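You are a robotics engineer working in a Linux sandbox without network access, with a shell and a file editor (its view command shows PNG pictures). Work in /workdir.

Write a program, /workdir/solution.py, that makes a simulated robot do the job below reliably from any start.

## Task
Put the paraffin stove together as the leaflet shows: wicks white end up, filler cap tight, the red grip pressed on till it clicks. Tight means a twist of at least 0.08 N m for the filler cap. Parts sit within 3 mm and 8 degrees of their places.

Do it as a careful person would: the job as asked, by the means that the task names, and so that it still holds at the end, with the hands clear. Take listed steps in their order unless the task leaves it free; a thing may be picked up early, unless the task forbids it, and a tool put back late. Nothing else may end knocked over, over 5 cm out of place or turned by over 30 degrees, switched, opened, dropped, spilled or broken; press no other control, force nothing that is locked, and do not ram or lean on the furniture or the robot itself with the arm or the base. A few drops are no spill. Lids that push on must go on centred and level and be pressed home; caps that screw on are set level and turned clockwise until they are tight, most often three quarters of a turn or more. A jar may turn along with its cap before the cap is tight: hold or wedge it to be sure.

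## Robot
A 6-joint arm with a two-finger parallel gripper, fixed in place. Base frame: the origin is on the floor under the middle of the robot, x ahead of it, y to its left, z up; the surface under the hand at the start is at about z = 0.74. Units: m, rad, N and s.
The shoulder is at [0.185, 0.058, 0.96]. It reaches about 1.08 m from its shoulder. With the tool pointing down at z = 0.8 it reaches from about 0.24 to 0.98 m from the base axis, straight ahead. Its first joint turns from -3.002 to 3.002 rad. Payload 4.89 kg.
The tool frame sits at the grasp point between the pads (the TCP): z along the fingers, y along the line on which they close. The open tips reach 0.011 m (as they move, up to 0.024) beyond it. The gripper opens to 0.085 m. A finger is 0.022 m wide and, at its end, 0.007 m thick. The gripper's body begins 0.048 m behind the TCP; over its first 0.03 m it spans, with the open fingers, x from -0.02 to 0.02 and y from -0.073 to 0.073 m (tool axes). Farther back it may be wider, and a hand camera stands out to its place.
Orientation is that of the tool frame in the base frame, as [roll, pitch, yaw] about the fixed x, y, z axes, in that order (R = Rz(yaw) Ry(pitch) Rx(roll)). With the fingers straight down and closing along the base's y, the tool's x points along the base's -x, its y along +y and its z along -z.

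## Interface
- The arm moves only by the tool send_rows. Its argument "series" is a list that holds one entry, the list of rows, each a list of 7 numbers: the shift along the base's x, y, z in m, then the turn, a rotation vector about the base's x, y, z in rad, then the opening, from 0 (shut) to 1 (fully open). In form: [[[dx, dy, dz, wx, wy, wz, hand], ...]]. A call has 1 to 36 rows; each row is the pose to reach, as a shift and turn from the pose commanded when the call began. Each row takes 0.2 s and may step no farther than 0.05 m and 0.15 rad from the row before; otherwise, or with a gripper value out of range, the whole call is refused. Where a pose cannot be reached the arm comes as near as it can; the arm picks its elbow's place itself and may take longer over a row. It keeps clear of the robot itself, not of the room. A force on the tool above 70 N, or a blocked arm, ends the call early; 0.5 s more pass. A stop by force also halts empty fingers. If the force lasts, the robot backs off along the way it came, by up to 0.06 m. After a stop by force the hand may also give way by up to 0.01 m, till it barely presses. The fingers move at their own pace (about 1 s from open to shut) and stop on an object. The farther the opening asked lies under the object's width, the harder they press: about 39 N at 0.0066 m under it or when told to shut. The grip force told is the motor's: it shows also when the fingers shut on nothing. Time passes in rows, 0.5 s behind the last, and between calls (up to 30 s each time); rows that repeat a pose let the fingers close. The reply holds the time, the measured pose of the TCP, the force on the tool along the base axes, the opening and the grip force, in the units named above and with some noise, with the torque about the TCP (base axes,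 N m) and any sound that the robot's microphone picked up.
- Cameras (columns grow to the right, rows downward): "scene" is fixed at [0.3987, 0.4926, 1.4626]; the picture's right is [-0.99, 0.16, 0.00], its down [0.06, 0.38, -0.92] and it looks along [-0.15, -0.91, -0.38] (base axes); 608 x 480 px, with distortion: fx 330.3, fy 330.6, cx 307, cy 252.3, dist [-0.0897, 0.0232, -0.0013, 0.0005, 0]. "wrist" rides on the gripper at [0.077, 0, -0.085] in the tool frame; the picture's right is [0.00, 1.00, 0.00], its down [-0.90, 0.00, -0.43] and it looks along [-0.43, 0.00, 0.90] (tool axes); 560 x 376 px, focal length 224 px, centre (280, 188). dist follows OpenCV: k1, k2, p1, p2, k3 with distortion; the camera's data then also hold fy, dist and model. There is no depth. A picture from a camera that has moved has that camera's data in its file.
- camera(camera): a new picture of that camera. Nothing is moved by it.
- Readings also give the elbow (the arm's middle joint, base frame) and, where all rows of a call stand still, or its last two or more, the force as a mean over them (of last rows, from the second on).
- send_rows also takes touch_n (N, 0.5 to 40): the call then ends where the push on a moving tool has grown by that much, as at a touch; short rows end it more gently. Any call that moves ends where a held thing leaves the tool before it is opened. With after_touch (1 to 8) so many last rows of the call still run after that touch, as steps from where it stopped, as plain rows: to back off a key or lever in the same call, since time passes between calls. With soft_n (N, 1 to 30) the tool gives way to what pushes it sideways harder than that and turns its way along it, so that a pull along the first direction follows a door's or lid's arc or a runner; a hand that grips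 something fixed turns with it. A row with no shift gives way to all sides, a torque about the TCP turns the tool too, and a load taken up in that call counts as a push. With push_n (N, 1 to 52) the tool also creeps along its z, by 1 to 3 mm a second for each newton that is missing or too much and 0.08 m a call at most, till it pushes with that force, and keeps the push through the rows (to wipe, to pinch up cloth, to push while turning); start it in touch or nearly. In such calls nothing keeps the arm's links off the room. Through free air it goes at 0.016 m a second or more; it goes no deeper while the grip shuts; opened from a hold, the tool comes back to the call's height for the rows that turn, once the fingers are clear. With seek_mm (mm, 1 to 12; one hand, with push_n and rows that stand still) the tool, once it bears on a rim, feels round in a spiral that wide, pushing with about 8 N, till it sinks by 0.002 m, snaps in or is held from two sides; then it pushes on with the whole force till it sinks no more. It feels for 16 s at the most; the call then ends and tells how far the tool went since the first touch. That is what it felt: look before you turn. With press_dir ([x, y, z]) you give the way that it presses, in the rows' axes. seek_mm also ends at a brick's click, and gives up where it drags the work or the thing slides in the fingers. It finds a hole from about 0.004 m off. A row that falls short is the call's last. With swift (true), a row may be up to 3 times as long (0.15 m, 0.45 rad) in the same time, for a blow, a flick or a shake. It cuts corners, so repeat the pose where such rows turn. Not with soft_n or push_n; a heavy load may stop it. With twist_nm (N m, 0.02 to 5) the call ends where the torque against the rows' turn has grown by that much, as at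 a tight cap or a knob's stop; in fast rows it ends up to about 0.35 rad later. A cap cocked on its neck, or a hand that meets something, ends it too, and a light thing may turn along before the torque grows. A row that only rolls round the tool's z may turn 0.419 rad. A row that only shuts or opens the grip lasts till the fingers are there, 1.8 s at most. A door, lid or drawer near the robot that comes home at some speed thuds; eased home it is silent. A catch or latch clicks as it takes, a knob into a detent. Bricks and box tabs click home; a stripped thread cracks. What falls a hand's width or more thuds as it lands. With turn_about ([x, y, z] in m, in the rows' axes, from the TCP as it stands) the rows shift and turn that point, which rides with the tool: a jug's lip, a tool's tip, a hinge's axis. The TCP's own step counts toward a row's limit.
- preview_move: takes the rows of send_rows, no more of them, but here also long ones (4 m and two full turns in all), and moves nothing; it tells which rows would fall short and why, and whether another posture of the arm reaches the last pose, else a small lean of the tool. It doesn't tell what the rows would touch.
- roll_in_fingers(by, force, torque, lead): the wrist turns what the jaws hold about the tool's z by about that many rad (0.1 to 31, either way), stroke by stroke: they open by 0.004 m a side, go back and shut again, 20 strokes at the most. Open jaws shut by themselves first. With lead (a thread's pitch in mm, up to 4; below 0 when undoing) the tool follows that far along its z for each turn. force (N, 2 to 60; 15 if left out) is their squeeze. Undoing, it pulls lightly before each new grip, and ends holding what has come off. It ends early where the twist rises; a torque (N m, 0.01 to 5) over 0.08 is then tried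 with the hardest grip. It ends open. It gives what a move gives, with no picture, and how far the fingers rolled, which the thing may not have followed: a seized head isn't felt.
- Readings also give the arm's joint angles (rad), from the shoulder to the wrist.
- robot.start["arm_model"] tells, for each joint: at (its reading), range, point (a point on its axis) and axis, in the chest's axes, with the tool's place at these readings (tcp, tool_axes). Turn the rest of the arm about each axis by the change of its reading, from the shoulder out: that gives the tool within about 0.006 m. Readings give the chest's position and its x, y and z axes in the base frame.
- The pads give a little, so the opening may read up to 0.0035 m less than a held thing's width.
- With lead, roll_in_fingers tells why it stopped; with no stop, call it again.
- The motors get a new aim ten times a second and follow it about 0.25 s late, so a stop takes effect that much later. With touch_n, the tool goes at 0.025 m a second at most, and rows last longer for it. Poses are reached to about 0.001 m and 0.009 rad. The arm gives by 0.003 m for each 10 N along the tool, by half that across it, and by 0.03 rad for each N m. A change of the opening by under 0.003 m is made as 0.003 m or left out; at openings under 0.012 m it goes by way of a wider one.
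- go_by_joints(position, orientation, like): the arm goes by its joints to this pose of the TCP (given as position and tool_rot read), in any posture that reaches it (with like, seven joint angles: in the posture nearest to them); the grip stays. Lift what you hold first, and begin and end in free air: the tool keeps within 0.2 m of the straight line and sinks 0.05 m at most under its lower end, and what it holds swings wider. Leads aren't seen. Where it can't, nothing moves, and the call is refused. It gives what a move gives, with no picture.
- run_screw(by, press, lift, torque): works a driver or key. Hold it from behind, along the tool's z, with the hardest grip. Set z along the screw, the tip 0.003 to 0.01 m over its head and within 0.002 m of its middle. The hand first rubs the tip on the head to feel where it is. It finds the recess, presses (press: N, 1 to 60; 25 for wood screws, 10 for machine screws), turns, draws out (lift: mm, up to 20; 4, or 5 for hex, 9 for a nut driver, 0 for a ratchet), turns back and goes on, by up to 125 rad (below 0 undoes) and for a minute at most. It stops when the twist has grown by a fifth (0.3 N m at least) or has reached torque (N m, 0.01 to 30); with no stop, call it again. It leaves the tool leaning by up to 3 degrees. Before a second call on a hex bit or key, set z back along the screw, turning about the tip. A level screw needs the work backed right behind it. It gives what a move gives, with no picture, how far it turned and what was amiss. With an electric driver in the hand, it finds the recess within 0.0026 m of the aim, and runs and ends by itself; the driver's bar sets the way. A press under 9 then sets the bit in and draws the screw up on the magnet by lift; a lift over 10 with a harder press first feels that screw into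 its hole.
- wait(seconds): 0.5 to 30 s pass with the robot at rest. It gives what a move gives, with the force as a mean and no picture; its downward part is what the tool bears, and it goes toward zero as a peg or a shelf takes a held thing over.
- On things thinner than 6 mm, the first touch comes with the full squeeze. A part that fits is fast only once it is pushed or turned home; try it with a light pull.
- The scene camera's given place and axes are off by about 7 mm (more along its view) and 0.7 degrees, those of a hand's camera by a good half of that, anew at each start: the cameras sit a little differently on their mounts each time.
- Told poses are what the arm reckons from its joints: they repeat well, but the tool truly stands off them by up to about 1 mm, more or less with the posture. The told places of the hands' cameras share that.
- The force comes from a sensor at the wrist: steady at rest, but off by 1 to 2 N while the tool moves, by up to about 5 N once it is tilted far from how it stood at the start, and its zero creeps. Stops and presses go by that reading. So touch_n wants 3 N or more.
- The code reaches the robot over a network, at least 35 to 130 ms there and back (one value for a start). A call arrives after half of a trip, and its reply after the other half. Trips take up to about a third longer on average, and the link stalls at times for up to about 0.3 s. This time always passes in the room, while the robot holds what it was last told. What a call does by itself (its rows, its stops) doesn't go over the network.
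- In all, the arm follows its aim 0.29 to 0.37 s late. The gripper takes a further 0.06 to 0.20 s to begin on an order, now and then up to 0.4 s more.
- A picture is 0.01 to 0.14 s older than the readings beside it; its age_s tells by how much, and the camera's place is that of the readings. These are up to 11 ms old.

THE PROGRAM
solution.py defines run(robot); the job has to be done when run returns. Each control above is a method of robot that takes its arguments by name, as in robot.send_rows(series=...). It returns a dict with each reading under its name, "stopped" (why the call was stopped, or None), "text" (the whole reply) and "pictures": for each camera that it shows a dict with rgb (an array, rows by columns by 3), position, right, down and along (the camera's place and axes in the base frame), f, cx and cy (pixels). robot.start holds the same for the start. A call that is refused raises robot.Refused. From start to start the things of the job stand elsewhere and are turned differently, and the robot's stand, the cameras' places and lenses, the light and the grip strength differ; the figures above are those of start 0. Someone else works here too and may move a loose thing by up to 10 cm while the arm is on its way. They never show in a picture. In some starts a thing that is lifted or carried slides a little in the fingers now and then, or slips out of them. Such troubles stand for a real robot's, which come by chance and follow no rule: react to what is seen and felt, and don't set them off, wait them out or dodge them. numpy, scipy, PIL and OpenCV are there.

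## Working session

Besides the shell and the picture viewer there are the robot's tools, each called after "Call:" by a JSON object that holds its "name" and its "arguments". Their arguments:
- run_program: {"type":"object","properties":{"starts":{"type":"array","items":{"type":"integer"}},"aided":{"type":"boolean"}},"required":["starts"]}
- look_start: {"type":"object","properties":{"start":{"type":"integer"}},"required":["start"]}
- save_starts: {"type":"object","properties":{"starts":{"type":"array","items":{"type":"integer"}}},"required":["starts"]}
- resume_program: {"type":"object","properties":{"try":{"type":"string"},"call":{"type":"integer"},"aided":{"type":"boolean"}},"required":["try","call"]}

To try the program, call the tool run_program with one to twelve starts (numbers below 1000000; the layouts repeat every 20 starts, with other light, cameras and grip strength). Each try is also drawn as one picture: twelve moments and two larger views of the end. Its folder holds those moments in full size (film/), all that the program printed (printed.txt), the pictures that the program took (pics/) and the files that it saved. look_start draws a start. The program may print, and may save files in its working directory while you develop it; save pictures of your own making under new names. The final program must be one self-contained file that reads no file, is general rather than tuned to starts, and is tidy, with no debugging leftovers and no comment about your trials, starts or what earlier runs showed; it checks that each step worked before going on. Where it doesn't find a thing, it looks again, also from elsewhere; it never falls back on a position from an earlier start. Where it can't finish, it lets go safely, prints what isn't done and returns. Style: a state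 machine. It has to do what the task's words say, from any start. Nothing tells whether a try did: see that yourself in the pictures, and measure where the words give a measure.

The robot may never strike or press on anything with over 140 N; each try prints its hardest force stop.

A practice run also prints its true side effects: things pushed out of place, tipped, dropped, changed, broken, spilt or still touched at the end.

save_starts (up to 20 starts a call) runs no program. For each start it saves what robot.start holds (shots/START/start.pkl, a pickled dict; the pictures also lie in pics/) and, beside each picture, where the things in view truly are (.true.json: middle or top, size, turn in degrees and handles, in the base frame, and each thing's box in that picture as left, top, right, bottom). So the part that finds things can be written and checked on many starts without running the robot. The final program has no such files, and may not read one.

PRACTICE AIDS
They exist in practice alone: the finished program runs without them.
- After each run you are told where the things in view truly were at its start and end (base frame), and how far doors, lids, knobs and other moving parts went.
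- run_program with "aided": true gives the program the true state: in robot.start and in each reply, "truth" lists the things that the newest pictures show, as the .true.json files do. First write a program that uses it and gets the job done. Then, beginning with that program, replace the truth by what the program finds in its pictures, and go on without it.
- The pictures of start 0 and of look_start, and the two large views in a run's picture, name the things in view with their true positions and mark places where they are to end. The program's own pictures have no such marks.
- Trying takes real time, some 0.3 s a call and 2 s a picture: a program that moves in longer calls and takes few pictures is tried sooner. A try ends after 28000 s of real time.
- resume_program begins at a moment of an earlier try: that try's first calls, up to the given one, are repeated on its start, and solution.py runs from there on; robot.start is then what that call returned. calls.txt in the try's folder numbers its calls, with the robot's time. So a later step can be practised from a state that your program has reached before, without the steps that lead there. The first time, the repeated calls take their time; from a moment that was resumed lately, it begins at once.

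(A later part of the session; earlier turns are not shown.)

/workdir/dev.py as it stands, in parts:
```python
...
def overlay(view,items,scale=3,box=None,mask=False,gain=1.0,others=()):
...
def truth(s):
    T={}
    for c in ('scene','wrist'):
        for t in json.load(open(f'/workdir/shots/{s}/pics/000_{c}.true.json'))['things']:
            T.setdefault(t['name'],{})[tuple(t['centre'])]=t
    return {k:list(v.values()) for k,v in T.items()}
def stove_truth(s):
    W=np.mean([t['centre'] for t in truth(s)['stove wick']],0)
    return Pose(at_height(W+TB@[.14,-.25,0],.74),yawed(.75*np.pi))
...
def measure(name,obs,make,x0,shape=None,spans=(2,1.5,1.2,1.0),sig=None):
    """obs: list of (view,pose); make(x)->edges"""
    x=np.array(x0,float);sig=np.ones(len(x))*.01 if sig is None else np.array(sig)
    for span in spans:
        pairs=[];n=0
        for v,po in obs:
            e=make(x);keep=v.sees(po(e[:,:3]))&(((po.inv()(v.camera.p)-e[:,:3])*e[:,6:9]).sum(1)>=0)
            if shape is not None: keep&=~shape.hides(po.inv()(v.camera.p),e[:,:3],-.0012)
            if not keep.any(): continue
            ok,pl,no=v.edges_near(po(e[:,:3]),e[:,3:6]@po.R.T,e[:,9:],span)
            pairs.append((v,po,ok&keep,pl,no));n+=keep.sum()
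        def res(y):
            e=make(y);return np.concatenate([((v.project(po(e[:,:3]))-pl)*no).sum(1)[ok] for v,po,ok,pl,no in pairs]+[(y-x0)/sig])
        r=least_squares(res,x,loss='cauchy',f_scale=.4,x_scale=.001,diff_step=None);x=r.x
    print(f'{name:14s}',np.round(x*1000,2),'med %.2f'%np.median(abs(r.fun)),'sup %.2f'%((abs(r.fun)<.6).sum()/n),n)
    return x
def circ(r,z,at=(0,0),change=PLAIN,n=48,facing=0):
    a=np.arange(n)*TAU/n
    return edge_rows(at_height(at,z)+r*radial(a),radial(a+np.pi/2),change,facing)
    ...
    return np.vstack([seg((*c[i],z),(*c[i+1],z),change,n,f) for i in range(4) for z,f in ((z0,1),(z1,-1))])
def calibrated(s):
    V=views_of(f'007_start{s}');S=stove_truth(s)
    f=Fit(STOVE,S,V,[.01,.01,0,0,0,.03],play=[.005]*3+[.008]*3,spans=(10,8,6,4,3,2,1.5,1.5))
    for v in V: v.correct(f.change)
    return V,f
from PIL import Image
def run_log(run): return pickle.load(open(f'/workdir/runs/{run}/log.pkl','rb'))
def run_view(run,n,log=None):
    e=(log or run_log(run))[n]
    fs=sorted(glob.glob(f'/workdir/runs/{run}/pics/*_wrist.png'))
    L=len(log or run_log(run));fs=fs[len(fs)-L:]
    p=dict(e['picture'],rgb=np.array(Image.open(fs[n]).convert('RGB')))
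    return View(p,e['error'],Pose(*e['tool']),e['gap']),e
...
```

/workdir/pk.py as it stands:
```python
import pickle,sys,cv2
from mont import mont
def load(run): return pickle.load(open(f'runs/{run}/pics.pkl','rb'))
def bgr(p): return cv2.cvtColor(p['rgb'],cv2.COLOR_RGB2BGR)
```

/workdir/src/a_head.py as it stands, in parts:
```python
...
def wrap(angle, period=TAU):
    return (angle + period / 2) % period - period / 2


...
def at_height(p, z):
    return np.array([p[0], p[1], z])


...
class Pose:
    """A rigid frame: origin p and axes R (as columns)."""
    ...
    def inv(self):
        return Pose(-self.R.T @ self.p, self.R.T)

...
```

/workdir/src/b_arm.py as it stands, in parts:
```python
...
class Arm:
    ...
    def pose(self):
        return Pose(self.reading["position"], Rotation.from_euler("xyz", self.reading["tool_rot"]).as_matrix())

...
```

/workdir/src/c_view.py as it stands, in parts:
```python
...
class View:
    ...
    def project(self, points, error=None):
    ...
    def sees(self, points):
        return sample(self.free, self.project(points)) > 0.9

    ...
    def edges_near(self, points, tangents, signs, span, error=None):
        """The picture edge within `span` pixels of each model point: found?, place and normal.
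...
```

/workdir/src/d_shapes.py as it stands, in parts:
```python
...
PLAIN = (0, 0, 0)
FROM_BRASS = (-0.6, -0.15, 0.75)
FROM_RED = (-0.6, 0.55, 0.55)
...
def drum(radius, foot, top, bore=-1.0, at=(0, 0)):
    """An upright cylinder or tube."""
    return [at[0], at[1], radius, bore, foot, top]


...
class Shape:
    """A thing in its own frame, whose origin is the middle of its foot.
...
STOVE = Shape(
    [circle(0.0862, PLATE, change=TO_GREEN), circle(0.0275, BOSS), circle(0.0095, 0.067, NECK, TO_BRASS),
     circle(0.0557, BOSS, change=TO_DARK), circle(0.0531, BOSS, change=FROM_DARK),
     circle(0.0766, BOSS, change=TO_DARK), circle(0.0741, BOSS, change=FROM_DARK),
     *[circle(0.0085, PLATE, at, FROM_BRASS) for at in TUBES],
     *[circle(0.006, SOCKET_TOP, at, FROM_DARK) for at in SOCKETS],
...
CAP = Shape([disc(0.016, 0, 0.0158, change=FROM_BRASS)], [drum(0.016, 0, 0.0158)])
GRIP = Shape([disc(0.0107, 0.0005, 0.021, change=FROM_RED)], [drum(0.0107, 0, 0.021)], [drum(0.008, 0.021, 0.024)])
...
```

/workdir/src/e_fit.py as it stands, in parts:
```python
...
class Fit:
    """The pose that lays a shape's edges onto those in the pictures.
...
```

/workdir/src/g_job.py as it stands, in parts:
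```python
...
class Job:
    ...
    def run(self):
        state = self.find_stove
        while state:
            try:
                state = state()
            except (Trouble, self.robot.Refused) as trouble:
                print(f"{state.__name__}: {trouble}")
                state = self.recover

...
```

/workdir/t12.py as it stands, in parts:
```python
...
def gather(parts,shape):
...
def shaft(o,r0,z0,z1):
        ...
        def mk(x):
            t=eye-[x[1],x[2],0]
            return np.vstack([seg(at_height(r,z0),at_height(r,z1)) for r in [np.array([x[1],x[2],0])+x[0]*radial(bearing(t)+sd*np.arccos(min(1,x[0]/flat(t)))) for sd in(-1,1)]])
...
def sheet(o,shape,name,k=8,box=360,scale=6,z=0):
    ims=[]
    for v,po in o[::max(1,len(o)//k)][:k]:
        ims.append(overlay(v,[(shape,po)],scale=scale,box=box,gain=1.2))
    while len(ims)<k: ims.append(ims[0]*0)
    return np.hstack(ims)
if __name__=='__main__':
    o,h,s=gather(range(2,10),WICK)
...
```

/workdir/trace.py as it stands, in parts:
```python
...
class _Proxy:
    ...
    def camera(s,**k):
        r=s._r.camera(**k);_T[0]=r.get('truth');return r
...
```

```bash
cd /workdir && for s in 27 28 29 30 31 32 33 34 35 36 37 38; do echo $s $(grep -m1 "fit STOVE" runs/010_start$s/trace.txt); done; sed -n 14,45p runs/010_start33/trace.txt | cut -c1-130;  for s in 30 36; do echo == $s; awk '/^approach filler/{p=1} /^tighten/{p=0} p' runs/010_start$s/trace.txt | grep -v "gap 33.. $" | cut -c1-130; done
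```

```text
27 fit STOVE sup 0.83 3702 [-1.7 4.2 0.0 0.0 0.0 -13.1] [1.6 -2.8 -5.5 -2.5 1.7 12.8]
28 fit STOVE sup 0.91 3774 [5.7 1.0 0.0 0.0 0.0 -4.9] [4.4 1.8 1.2 -2.2 0.8 5.3]
29 fit STOVE sup 0.78 3805 [5.3 1.4 0.0 0.0 0.0 6.6] [4.3 -3.8 11.1 -3.2 1.6 -6.9]
30 fit STOVE sup 0.78 3799 [4.8 4.2 0.0 0.0 0.0 7.5] [2.5 1.1 0.7 0.7 10.0 -5.8]
31 fit STOVE sup 0.84 3768 [-2.8 2.0 0.0 0.0 0.0 -4.0] [-0.0 -1.4 -2.1 5.5 -0.4 3.1]
32 fit STOVE sup 0.90 3787 [1.2 1.9 0.0 0.0 0.0 -1.8] [1.9 -2.5 4.1 -0.3 0.4 1.5]
33 fit STOVE sup 0.66 3779 [2.2 1.9 0.0 0.0 0.0 -5.9] [0.5 -1.1 -3.4 -7.2 6.0 7.3]
34 fit STOVE sup 0.91 3807 [1.3 -2.6 0.0 0.0 0.0 1.0] [1.9 0.8 0.7 -5.4 -8.0 -2.7]
35 fit STOVE sup 0.90 3782 [-0.4 2.5 0.0 0.0 0.0 4.8] [1.3 -2.8 1.3 0.1 0.9 -5.0]
36 fit STOVE sup 0.87 3706 [4.5 -1.5 0.0 0.0 0.0 0.8] [1.5 -0.4 11.2 0.1 -0.7 -1.7]
37 fit STOVE sup 0.75 3807 [-4.6 2.1 0.0 0.0 0.0 -1.1] [-0.1 -2.8 -8.6 -2.5 -6.7 0.4]
38 fit STOVE sup 0.89 3760 [3.0 5.5 0.0 0.0 0.0 1.2] [3.9 -0.4 -1.9 1.2 4.6 -0.5]
      t24.6 [582.8 -552.1 860.3] F [0.4, 0.0, 0.4] gap 0.0 TOUCH
      t28.1 [758.8 -261.2 1069.8] F [-0.1, -0.4, -0.2] gap 0.0 
   pic 4
      t33.2 [280.4 -745.0 1070.3] F [0.4, 0.0, 0.2] gap 0.0 
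   pic 5
     fit STOVE sup 0.66 3779 [2.2 1.9 0.0 0.0 0.0 -5.9] [0.5 -1.1 -3.4 -7.2 6.0 7.3]
survey 
     search wick rack ('sup 0.78', '[663.1 -274.3 740.2]', '45')
     search post rack ('sup 0.90', '[836.6 -221.2 740.2]', '135')
     search heat shield ('sup 0.75', '[482.2 -813.4 740.2]', '0')
     search large sleeve ('sup 0.86', '[212.4 -847.7 740.2]', '0')
     search small sleeve ('sup 0.93', '[415.1 -647.0 740.2]', '0')
     search pot ring ('sup 0.95', '[802.8 -410.0 740.2]', '5')
     search flame spreader ('sup 0.94', '[267.6 -662.1 740.2]', '0')
     search filler cap ('sup 0.84', '[344.4 -573.5 740.2]', '0')
     search red grip ('sup 1.00', '[499.7 -384.2 740.2]', '0')
approach filler cap#0
      t46.6 [345.1 -573.9 803.9] F [-0.1, -0.3, 0.1] gap 49.6 
   pic 6
     fit CAP sup 0.84 37 [-0.4 2.2 0.0 0.0 0.0 0.0] 
     colour 1.00
take filler cap#0
      t47.9 [344.5 -571.0 786.9] F [0.6, -0.4, 0.3] gap 49.6 
      t49.6 [344.7 -571.0 767.6] F [0.1, 0.5, 0.1] gap 49.6 
      t51.0 [344.6 -571.1 766.9] F [0.1, 0.5, 0.5] gap 33.6 
carry filler cap#0
      t52.4 [344.6 -571.1 782.2] F [0.1, -0.3, -0.5] gap 33.6 
      t56.4 [550.4 -682.9 853.6] F [0.0, 0.0, -0.1] gap 33.6 
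aim filler cap#0
   pic 7
     fit CAP sup 0.21 24 [-0.4 -0.0 -0.0 -0.0 -1.8 -0.0] 
     fit STOVE sup 0.92 259 [-0.3 2.1 0.0 0.0 0.0 0.2] 
== 30
approach filler cap#0
      t48.3 [449.7 -273.8 803.3] F [0.1, 0.1, 1.0] gap 49.2 
   pic 6
     fit CAP sup 0.86 37 [0.1 -0.0 0.0 0.0 0.0 0.0] 
     colour 1.00
take filler cap#0
      t49.5 [449.6 -272.8 786.6] F [-0.2, 0.3, 0.6] gap 49.2 
      t50.6 [449.2 -274.1 786.6] F [0.0, 0.6, 0.3] gap 49.2 
      t52.3 [449.0 -274.4 766.4] F [-0.1, 0.5, 0.7] gap 49.2 
carry filler cap#0
aim filler cap#0
     TRUE-held [-0.2 -0.6 -0.8] tilt 0
   pic 7
     fit CAP sup 0.26 23 [-0.2 0.3 -0.0 -1.0 -0.8 0.1] 
     fit STOVE sup 0.88 291 [0.2 -0.1 0.0 0.0 0.0 0.0] 
   above seat 29.7 off [-0.1 0.8] tilt 0.007
insert filler cap#0
      t65.5 [557.0 -537.9 832.5] F [-0.8, -0.7, 0.8] gap 33.6 TOUCH
     TRUE-held [0.3 -0.4 -1.2] tilt 0
   pic 8
     fit CAP sup 0.35 23 [1.3 0.5 0.2 -1.6 1.9 0.1] 
     fit STOVE sup 0.82 234 [0.2 0.3 0.0 0.0 0.0 -0.1] 
      t68.3 [557.0 -537.9 832.0] F [-0.6, -0.5, 0.4] gap 33.6 TOUCH
      t73.0 [559.1 -537.8 833.1] F [-0.1, 0.3, 0.4] gap 33.6 TOUCH
      t76.6 [558.3 -535.8 833.1] F [-0.2, 0.2, 0.6] gap 33.6 TOUCH
      t82.5 [556.4 -536.3 832.8] F [-0.6, 0.0, 0.5] gap 33.6 TOUCH
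      t86.5 [555.8 -538.7 826.5] F [-1.0, 0.1, 0.9] gap 33.3 TOUCH
   above seat 2.9 off [-1.5 -1.1] tilt 0.005
== 36
approach filler cap#0
      t46.9 [360.9 -499.9 803.6] F [0.2, -0.3, 0.7] gap 49.6 
   pic 6
     fit CAP sup 0.57 37 [0.2 0.3 0.0 0.0 0.0 0.0] 
     colour 1.00
take filler cap#0
      t48.1 [360.4 -500.3 786.2] F [0.0, 0.0, 0.6] gap 49.6 
      t49.8 [360.4 -500.3 766.5] F [0.2, -0.5, 0.2] gap 49.6 
carry filler cap#0
aim filler cap#0
     TRUE-held [-0.6 -0.3 -0.5] tilt 0
   pic 7
     fit CAP sup 0.33 24 [-1.0 0.8 0.0 -2.5 -4.5 0.1] 
     fit STOVE sup 0.91 253 [0.1 0.5 0.0 0.0 0.0 0.1] 
   above seat 30.0 off [-0.2 0.0] tilt 0.001
insert filler cap#0
      t59.0 [592.1 -572.8 833.0] F [-0.2, 0.0, 1.0] gap 33.7 TOUCH
     TRUE-held [-0.9 0.3 -0.6] tilt 1
   pic 8
     fit CAP sup 0.25 24 [-0.5 0.3 0.0 -1.2 -2.3 0.0] 
     fit STOVE sup 0.84 192 [0.3 0.4 0.0 0.0 0.0 0.4] 
      t61.7 [591.9 -572.8 832.7] F [0.0, -0.4, 0.1] gap 33.7 TOUCH
      t67.5 [593.6 -572.7 833.0] F [0.4, -0.1, 0.9] gap 33.7 TOUCH
      t73.2 [593.2 -571.2 833.0] F [0.2, 0.1, 0.4] gap 33.7 TOUCH
      t76.8 [592.0 -571.2 832.8] F [0.3, 0.0, 0.7] gap 33.2 TOUCH
      t80.8 [590.3 -573.7 826.3] F [-0.2, -0.4, 0.9] gap 33.2 TOUCH
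   above seat 2.9 off [-2.1 -0.9] tilt 0.002
```

```bash
cd /workdir && python3 - <<'E'
exec(open('/workdir/dev.py').read())
rows=[]
for run in ('010_start33','010_start30','010_start36'):
    ims=[]
    for n in (6,7,8):
        v,e=run_view(run,n)
        po=Pose(*e['tool'])@Pose(*e['hold']) if e['hold'] else Pose(*e['poses'][0])
        im=overlay(v,[(CAP,po),(STOVE,Pose(*e['stove']))],scale=3,gain=1.3)
        ims.append(im[150:800,500:1180])
    rows.append(np.hstack(ims))
cv2.imwrite('v/a.png',np.vstack(rows))
E
```

```text
(no output)
```

View /workdir/v/a.png

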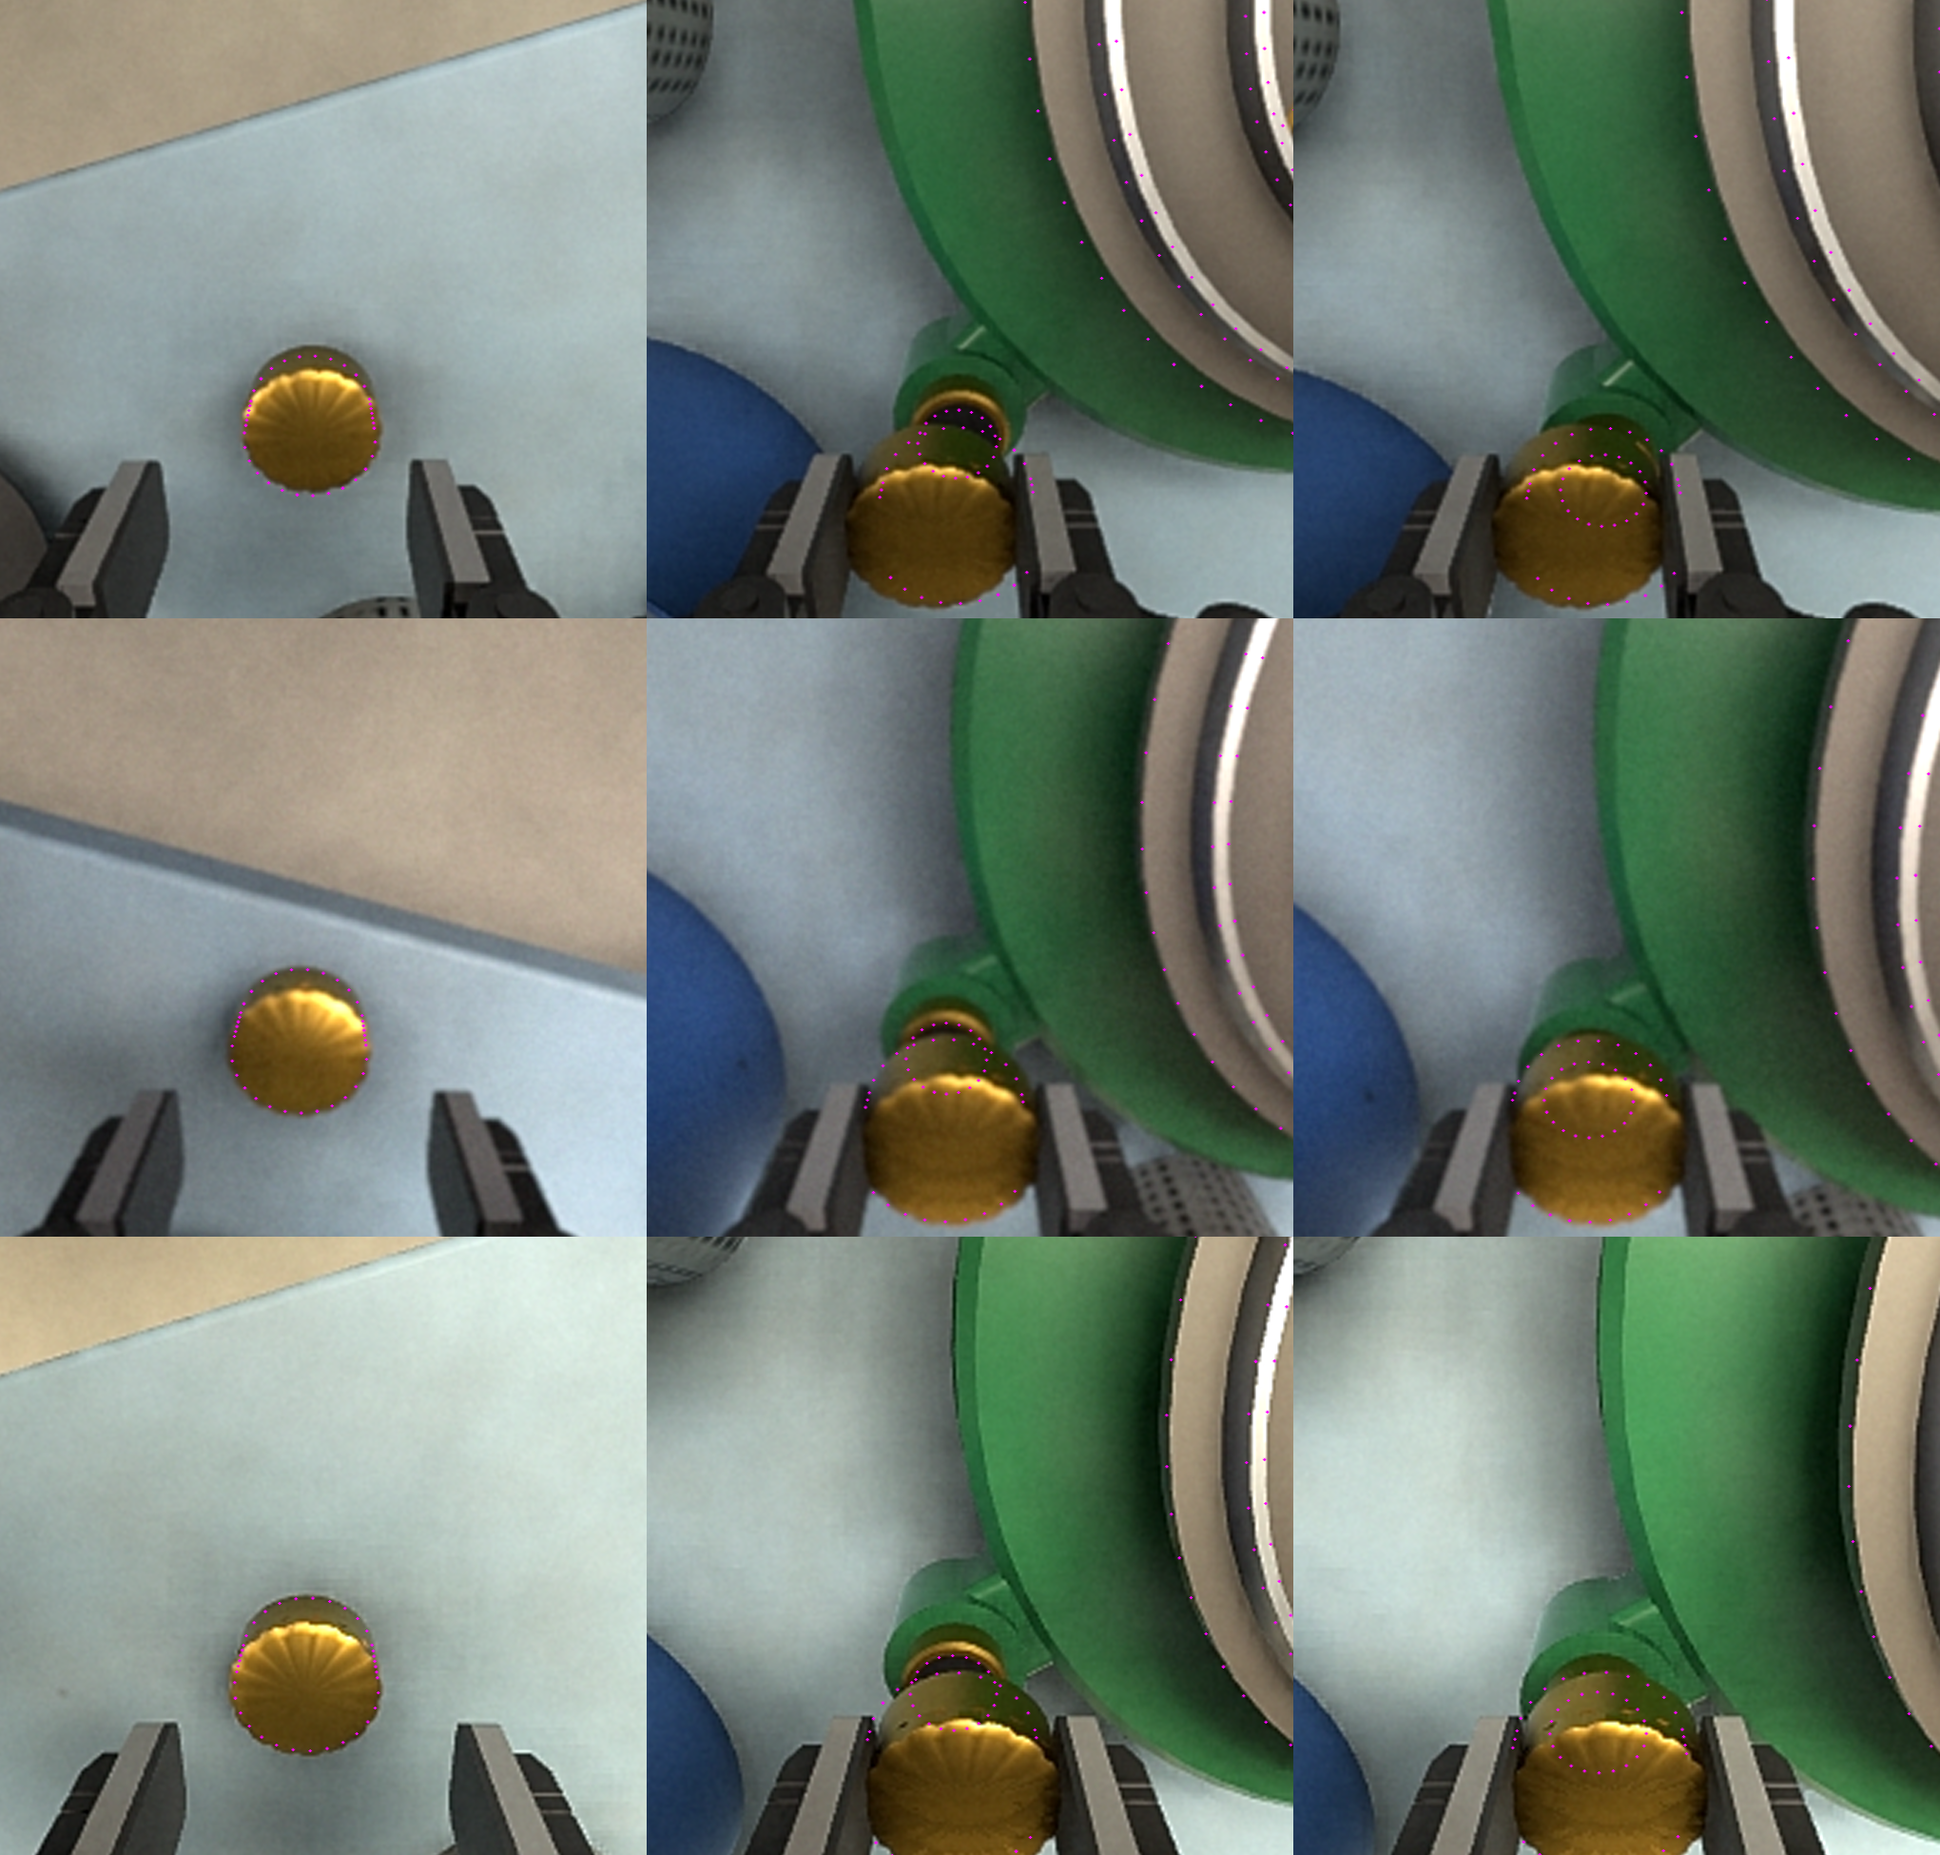

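```bash
cd /workdir && cat > t13.py <<'E'
exec(open('/workdir/dev.py').read())
import os,sys
RUNS=sorted(os.path.basename(d) for d in glob.glob('runs/0*') if os.path.exists(d+'/log.pkl'))
def cal_views(run):
    log=run_log(run);V=[run_view(run,e['n'],log) for e in log if e['state'] in('find_stove','calibrate')][-6:]
    e=[e for e in log if e['state']=='approach'][0]
    S0=Pose(*V[-1][1]['stove'])
    return [v for v,_ in V],S0,e
if __name__=='__main__':
  for run in RUNS:
    s=int(run.split('start')[1]);V,S0,e=cal_views(run);T=stove_truth(s%20)
    def rep(f): return '%.2f d=%s yaw %.1f err %s'%(f.support,np.round((f.pose.p-T.p)*1000,1),1000*wrap(f.pose.yaw-T.yaw),np.round(f.change*1000,1))
    f=Fit(STOVE,S0,V,[0.01,0.01,0,0,0,0.03],play=[0.005]*3+[0.008]*3,spans=(12,10,8,6,4,3,2,1.5,1.5))
    print(run,rep(f))
    if f.support<.8:
        T2=Pose(at_height(T.p,S0.p[2]),T.R)
        g=Fit(STOVE,T2,V,[0.0003,0.0003,0,0,0,0.001],play=[0.005]*3+[0.008]*3,spans=(12,10,8,6,4,3,2,1.5,1.5));print('        from truth',rep(g))
E
python3 t13.py; python3 -c "
exec(open('/workdir/dev.py').read())
for s in range(20):
    T=truth(s)
    if 'filler cap' in T and 'lever grip' in T: print(T['filler cap'],T['lever grip']);break
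print({k:v[0]['size'] for k,v in T.items()})
"
```

```text
008_start1 0.86 d=[ 1.2 -1.7 -0.1] yaw -0.4 err [-3.4  5.1 -0.2  7.6  4.1 -2.4]
009_start20 0.84 d=[-1.1  1.8  0.5] yaw 2.4 err [ -1.3   2.6   4.6 -14.6  -0.5   6.5]
009_start22 0.87 d=[ 1.6  0.4 -0.3] yaw 0.0 err [ 3.  -3.7 -1.2 -9.6 -4.7 -1. ]
009_start23 0.90 d=[-1.4  1.3 -0.3] yaw 0.9 err [ 4.2  0.8  6.9  1.9  0.8 -3.8]
009_start24 0.87 d=[-0.2  1.2 -0.7] yaw -0.9 err [ 0.7 -2.5 -4.5  1.2  6.1  2.7]
009_start25 0.88 d=[ 0.1  1.8 -0. ] yaw -0.1 err [ 2.7  3.8 -2.1 -9.9  8.3 -4.3]
009_start26 0.87 d=[-0.9  0.3 -0.2] yaw -0.2 err [-3.5 -3.4  0.8  4.1 -5.7 -3. ]
010_start27 0.83 d=[-1.2  0.3 -0.9] yaw -1.6 err [ 1.6 -2.8 -5.5 -2.5  1.7 12.8]
010_start28 0.91 d=[-0.1  0.8  0.4] yaw 0.1 err [ 4.4  1.8  1.2 -2.2  0.8  5.3]
010_start29 0.78 d=[-0.9 -1.7 -0.8] yaw -0.5 err [ 4.3 -3.8 11.1 -3.2  1.6 -6.9]
        from truth 0.79 d=[-0.8 -1.7 -0.8] yaw -0.3 err [ 4.3 -3.8 11.1 -3.2  1.6 -6.9]
010_start30 0.78 d=[ 1.4  1.3 -0.4] yaw -0.1 err [ 2.5  1.1  0.7  0.7 10.  -5.8]
        from truth 0.79 d=[ 1.4  1.3 -0.4] yaw -0.1 err [ 2.5  1.   0.7  0.6 10.  -5.7]
010_start31 0.84 d=[-2.1  1.2 -0.1] yaw -0.4 err [-0.  -1.4 -2.1  5.5 -0.4  3.1]
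010_start32 0.90 d=[-0.7  1.   0.4] yaw -0.2 err [ 1.9 -2.5  4.1 -0.3  0.4  1.5]
010_start33 0.66 d=[-5.1 -2.1  0.2] yaw 0.0 err [ 0.5 -1.1 -3.4 -7.2  6.   7.3]
        from truth 0.89 d=[2.  0.2 0.2] yaw -0.0 err [ 7.   2.  -1.9 -7.   6.2  7.2]
010_start34 0.91 d=[ 0.9  0.7 -0.1] yaw -0.0 err [ 1.9  0.8  0.7 -5.4 -8.  -2.7]
010_start35 0.90 d=[-1.  -1.2 -0.8] yaw 1.0 err [ 1.3 -2.8  1.3  0.1  0.9 -5. ]
010_start36 0.87 d=[ 1.6  1.5 -0.4] yaw -0.2 err [ 1.5 -0.4 11.2  0.1 -0.7 -1.7]
010_start37 0.75 d=[-0.4  0.6  0.1] yaw -0.8 err [-0.1 -2.8 -8.6 -2.5 -6.7  0.4]
        from truth 0.75 d=[-0.4  0.5  0.1] yaw -0.4 err [-0.1 -2.9 -8.6 -2.8 -6.7  0.5]
010_start38 0.89 d=[ 1.3 -0.3 -0.6] yaw -1.0 err [ 3.9 -0.4 -1.9  1.2  4.6 -0.5]
{'stove wick': [0.011, 0.011, 0.059], 'small pierced sleeve': [0.066, 0.066, 0.075], 'large pierced sleeve': [0.122, 0.122, 0.08], 'heat shield': [0.164, 0.164, 0.098], 'flame spreader': [0.074, 0.074, 0.026], 'stove post': [0.018, 0.018, 0.152], 'pot ring': [0.201, 0.208, 0.021]}
```

```bash
cd /workdir && cat > t14.py <<'E'
exec(open('/workdir/t12.py').read().split("if __name__")[0])
import os
RUNS=[r for r in sorted(os.path.basename(d) for d in glob.glob('runs/0*') if os.path.exists(d+'/log.pkl')) if r!='010_start33']
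T=run_log('010_start28')[3]['truth'];T=T['things'] if isinstance(T,dict) else T
print({t['name']:t.get('size') for t in T})
o,h,s=gather([0],CAP)
for nm,x in (('table',o),('held',h),('seat',s)):
    print(nm,len(x))
    measure('foot',x,lambda x:circ(x[0],0,facing=1,n=48,change=FROM_BRASS),[.017],spans=(4,3,2,1.5))
    measure('topfar',x,lambda x:circ(x[0],.016,facing=-1,n=48,change=FROM_BRASS),[.017],spans=(4,3,2,1.5))
    measure('topnear',x,lambda x:circ(x[0],.016,facing=1,n=48),[.016],spans=(4,3,2,1.5))
    shaft(x,.017,.002,.014)
rows=[sheet(x,CAP,'',k=5,box=400,scale=5) for x in (o,h,s)]
o,h,s=gather([1],GRIP)
for nm,x in (('table',o),('held',h),('seat',s)):
    print(nm,len(x))
    measure('foot',x,lambda x:circ(x[0],0,facing=1,n=48,change=FROM_RED),[.011],spans=(4,3,2,1.5))
    measure('topfar',x,lambda x:circ(x[0],.021,facing=-1,n=48,change=FROM_RED),[.011],spans=(4,3,2,1.5))
    shaft(x,.011,.002,.018)
rows+=[sheet(x,GRIP,'',k=5,box=400,scale=6) for x in (o,h)]
cv2.imwrite('v/a.png',np.vstack(rows))
E
python3 t14.py 2>&1 | grep -v Warn
```

```text
{'stove wick': [0.011, 0.011, 0.059], 'small pierced sleeve': [0.066, 0.066, 0.075], 'large pierced sleeve': [0.122, 0.122, 0.08], 'heat shield': [0.164, 0.164, 0.098], 'flame spreader': [0.074, 0.074, 0.026], 'stove post': [0.018, 0.018, 0.152], 'pot ring': [0.201, 0.208, 0.021]}
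table 18
foot           [16.24] med 0.24 sup 0.74 371
topfar         [16.31] med 0.37 sup 0.71 494
topnear        [16.9] med 0.37 sup 0.72 368
   shaft 0.002 0.014 [16.18 16.31 16.55]
held 18
foot           [17.04] med 0.59 sup 0.29 355
topfar         [15.95] med 0.41 sup 0.58 330
topnear        [17.26] med 0.44 sup 0.58 265
   shaft 0.002 0.014 [17. 17. 17.]
seat 17
foot           [16.55] med 0.43 sup 0.59 350
topfar         [16.17] med 0.39 sup 0.64 464
topnear        [16.94] med 0.42 sup 0.65 350
   shaft 0.002 0.014 [16.39 16.51 16.62]
table 17
foot           [10.53] med 0.19 sup 0.97 375
topfar         [10.69] med 0.21 sup 0.89 443
   shaft 0.002 0.018 [10.29 10.5  10.6 ]
held 17
foot           [10.4] med 0.38 sup 0.57 359
topfar         [10.57] med 0.51 sup 0.50 269
   shaft 0.002 0.018 [11. 11. 11.]
seat 17
foot           [10.45] med 0.30 sup 0.69 374
topfar         [11.] med 0.34 sup 0.68 305
   shaft 0.002 0.018 [10.96 11.31 11.46]
```

View /workdir/v/a.png

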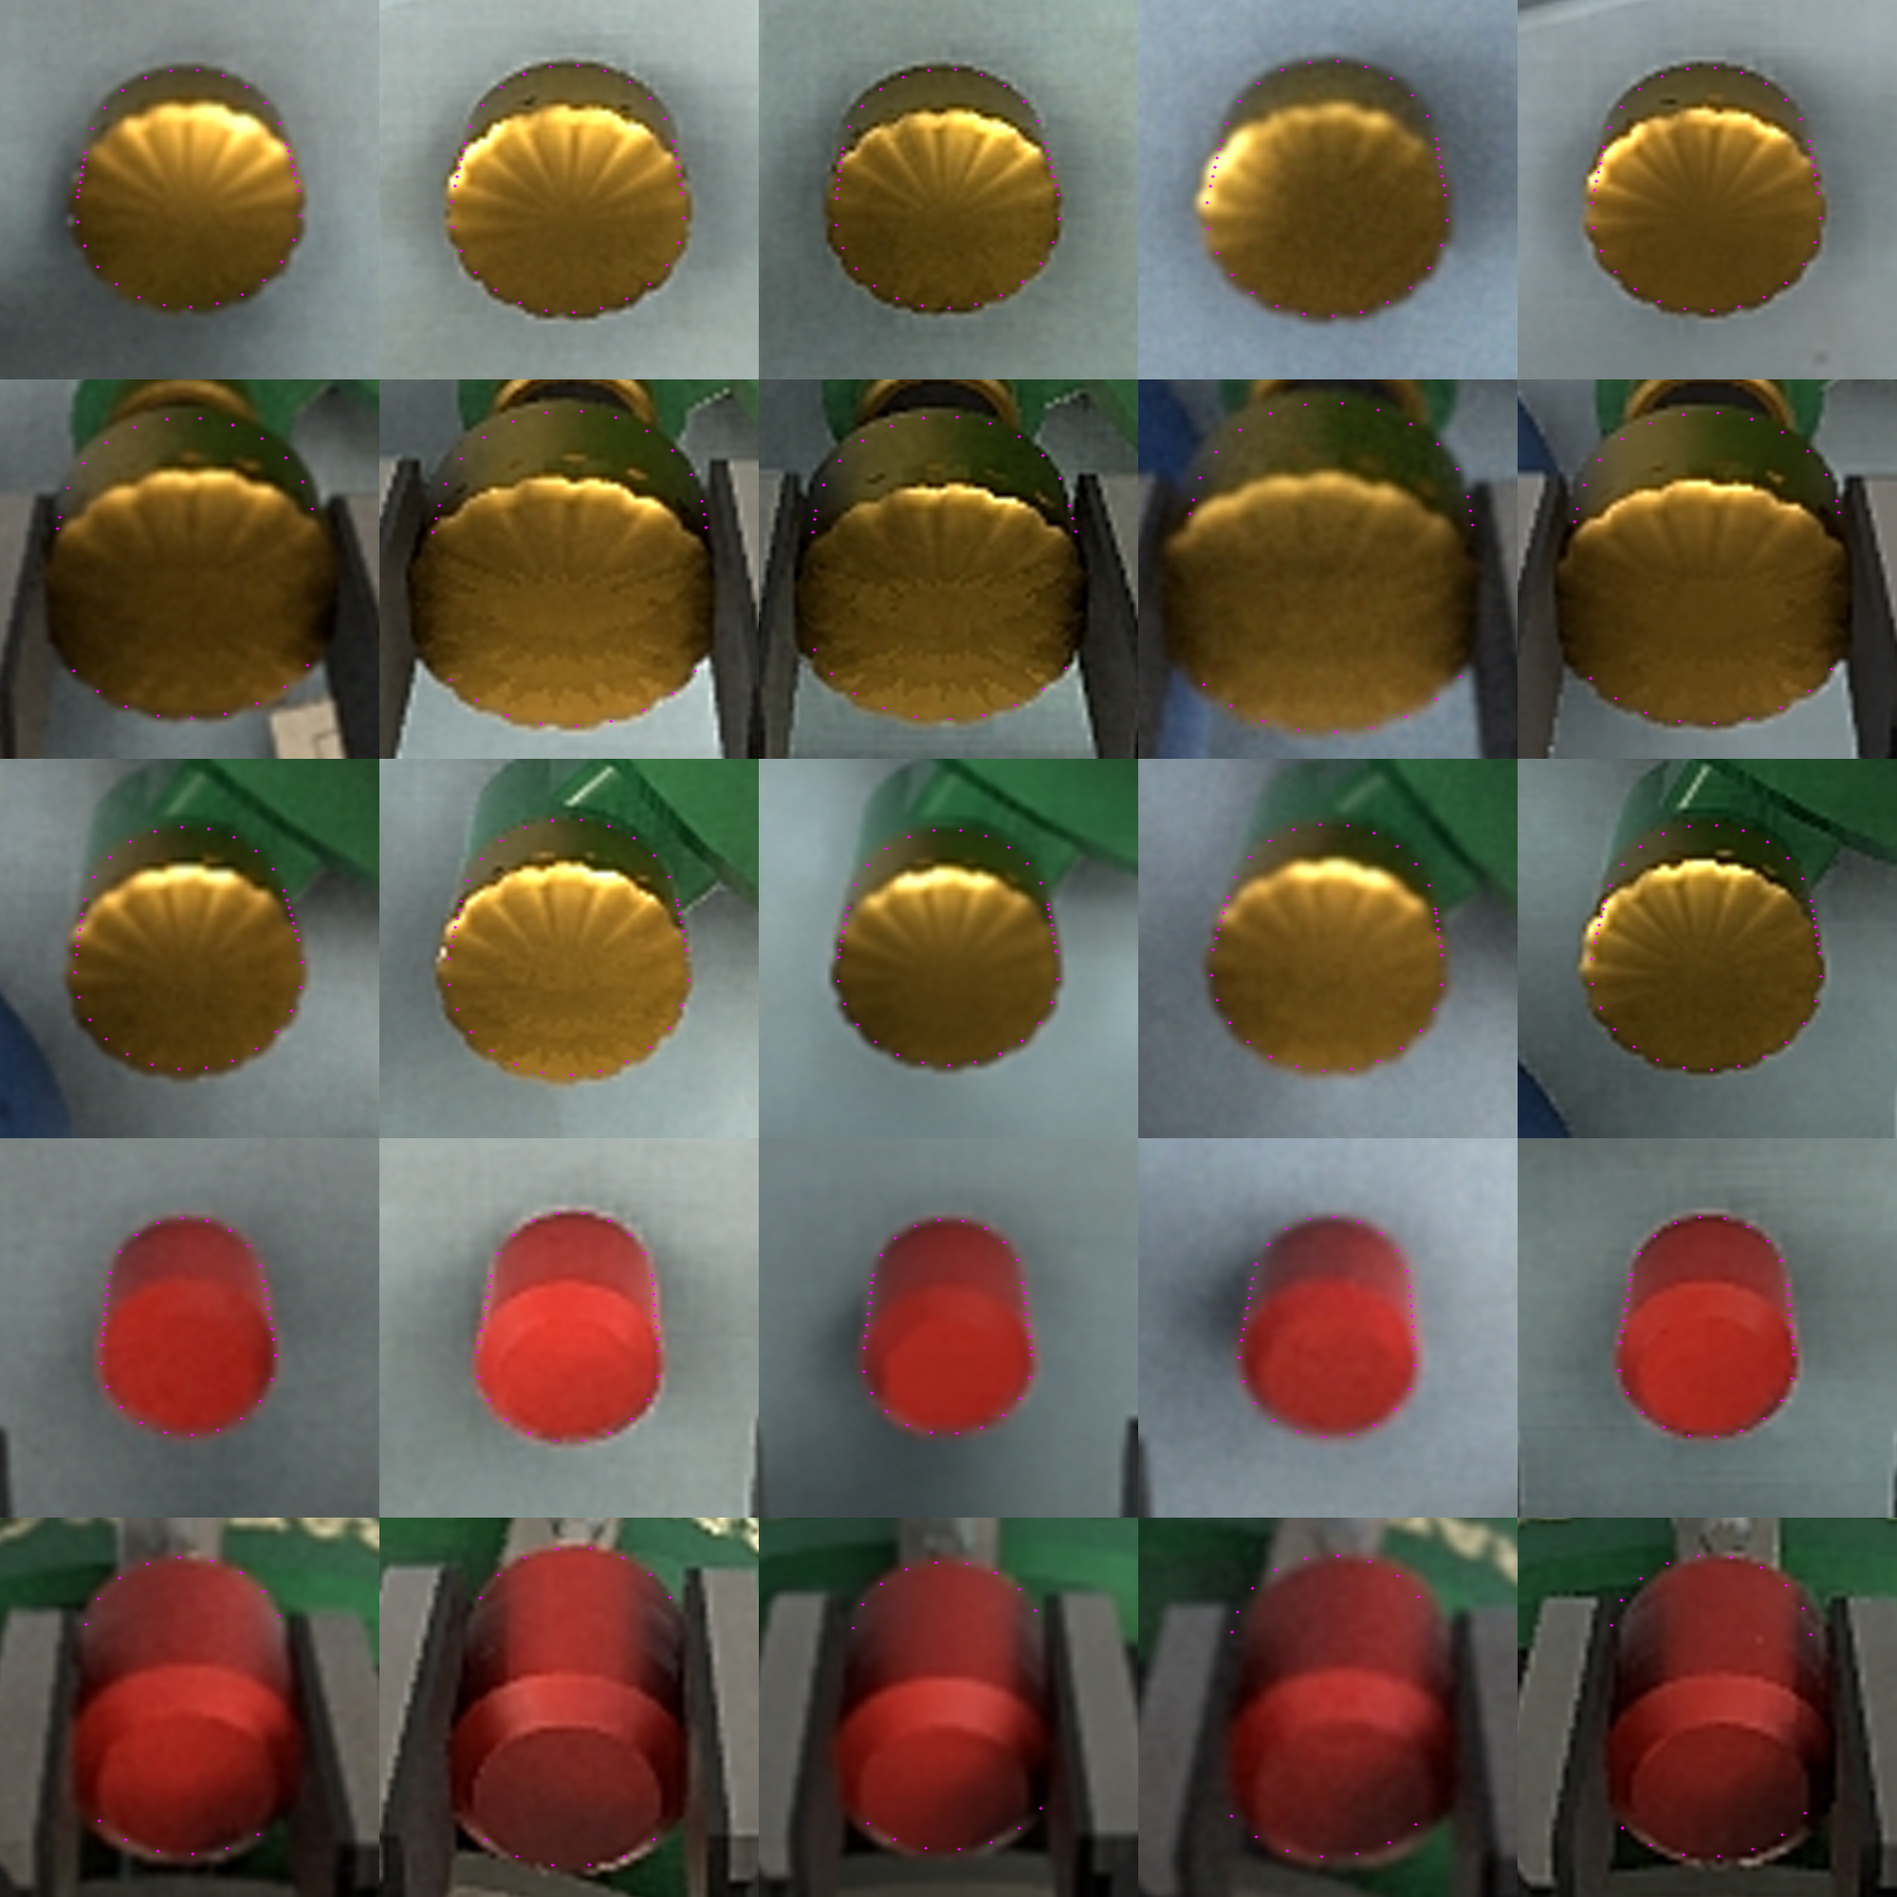

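```bash
cd /workdir && cat > t15.py <<'E'
exec(open('/workdir/t12.py').read().split("if __name__")[0])
import os
RUNS=[r for r in sorted(os.path.basename(d) for d in glob.glob('runs/0*') if os.path.exists(d+'/log.pkl')) if r!='010_start33']
def mkcap(x): return Shape([circle(x[0],0,change=FROM_BRASS,facing=1),circle(x[1],x[2],change=FROM_BRASS,facing=-1),circle(x[1],x[2],change=FROM_LIGHT,facing=1)],[drum(x[0],0,x[2]-.002)],[drum(.015,0,x[2])])
FROM_LIGHT=(-.75,-.6,-.25)
def alternate(parts,mk,x,n=3):
    x=np.array(x)
    for it in range(n):
        sh=mk(x);o,h,s=gather(parts,sh);obs=o+h+s
        pairs=[]
        for v,po in obs:
            e=sh.edges;keep=v.sees(po(e[:,:3]))&(((po.inv()(v.camera.p)-e[:,:3])*e[:,6:9]).sum(1)>=0)
            ok,pl,no=v.edges_near(po(e[:,:3]),e[:,3:6]@po.R.T,e[:,9:],2.5)
            pairs.append((v,po,ok&keep,pl,no))
        # joint: shape + per-view xy
        def res(y):
            e=mk2(y[:len(x)]);out=[]
            for k,(v,po,ok,pl,no) in enumerate(pairs):
                d=np.r_[y[len(x)+2*k:len(x)+2*k+2],0]
                out.append(((v.project(po(e[:,:3])+d)-pl)*no).sum(1)[ok])
            return np.concatenate(out+[y[len(x):]/.001,(y[:len(x)]-x)/.002])
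        def mk2(y):
            global circle
            c0=circle;cnt=iter(counts)
            circle=lambda r,z,at=(0,0),change=PLAIN,facing=0: circ(r,z,at,change,next(cnt),facing)
            try: return mk(y).edges
            finally: circle=c0
        global circle
        counts=[];c0=circle
        def rec(*a,**k):
            e=c0(*a,**k);counts.append(len(e));return e
        circle=rec;mk(x);circle=c0
        r=least_squares(res,np.r_[x,np.zeros(2*len(pairs))],loss='cauchy',f_scale=.5,x_scale=.001,max_nfev=8);x=r.x[:len(x)]
        print(np.round(x*1000,2),'med %.2f'%np.median(abs(r.fun)),[round(np.median([Fit(mk(x),po,[v],[.0005,.0005,0,0,0,0]).support for v,po in g]),2) for g in (o,h,s)],flush=True)
    return mk(x),(o,h,s)
c,A=alternate([0],mkcap,[.0165,.0168,.0155])
def mkgrip(x): return Shape([circle(x[0],0,change=FROM_RED,facing=1),circle(x[1],x[2],change=FROM_RED,facing=-1),circle(x[1],x[2],facing=1),circle(x[3],.024,facing=1)],[drum(x[0],0,x[2])])
g,B=alternate([1],mkgrip,[.0106,.011,.020,.008])
cv2.imwrite('v/a.png',np.vstack([sheet(A[1],c,'',k=5,box=380,scale=5),sheet(B[1],g,'',k=5,box=380,scale=6)]))
E
python3 t15.py 2>&1 | grep -v Warn
```

```text
[16.35 16.67 15.72] med 0.25 [np.float64(0.87), np.float64(0.81), np.float64(0.89)]
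[16.3  16.63 15.85] med 0.25 [np.float64(0.87), np.float64(0.8), np.float64(0.89)]
[16.25 16.61 15.93] med 0.25 [np.float64(0.87), np.float64(0.82), np.float64(0.89)]
[10.62 10.88 20.43  7.96] med 0.22 [np.float64(0.92), np.float64(0.9), np.float64(0.73)]
[10.59 10.86 20.5   7.94] med 0.22 [np.float64(0.92), np.float64(0.89), np.float64(0.72)]
[10.59 10.85 20.52  7.92] med 0.22 [np.float64(0.92), np.float64(0.88), np.float64(0.71)]
```

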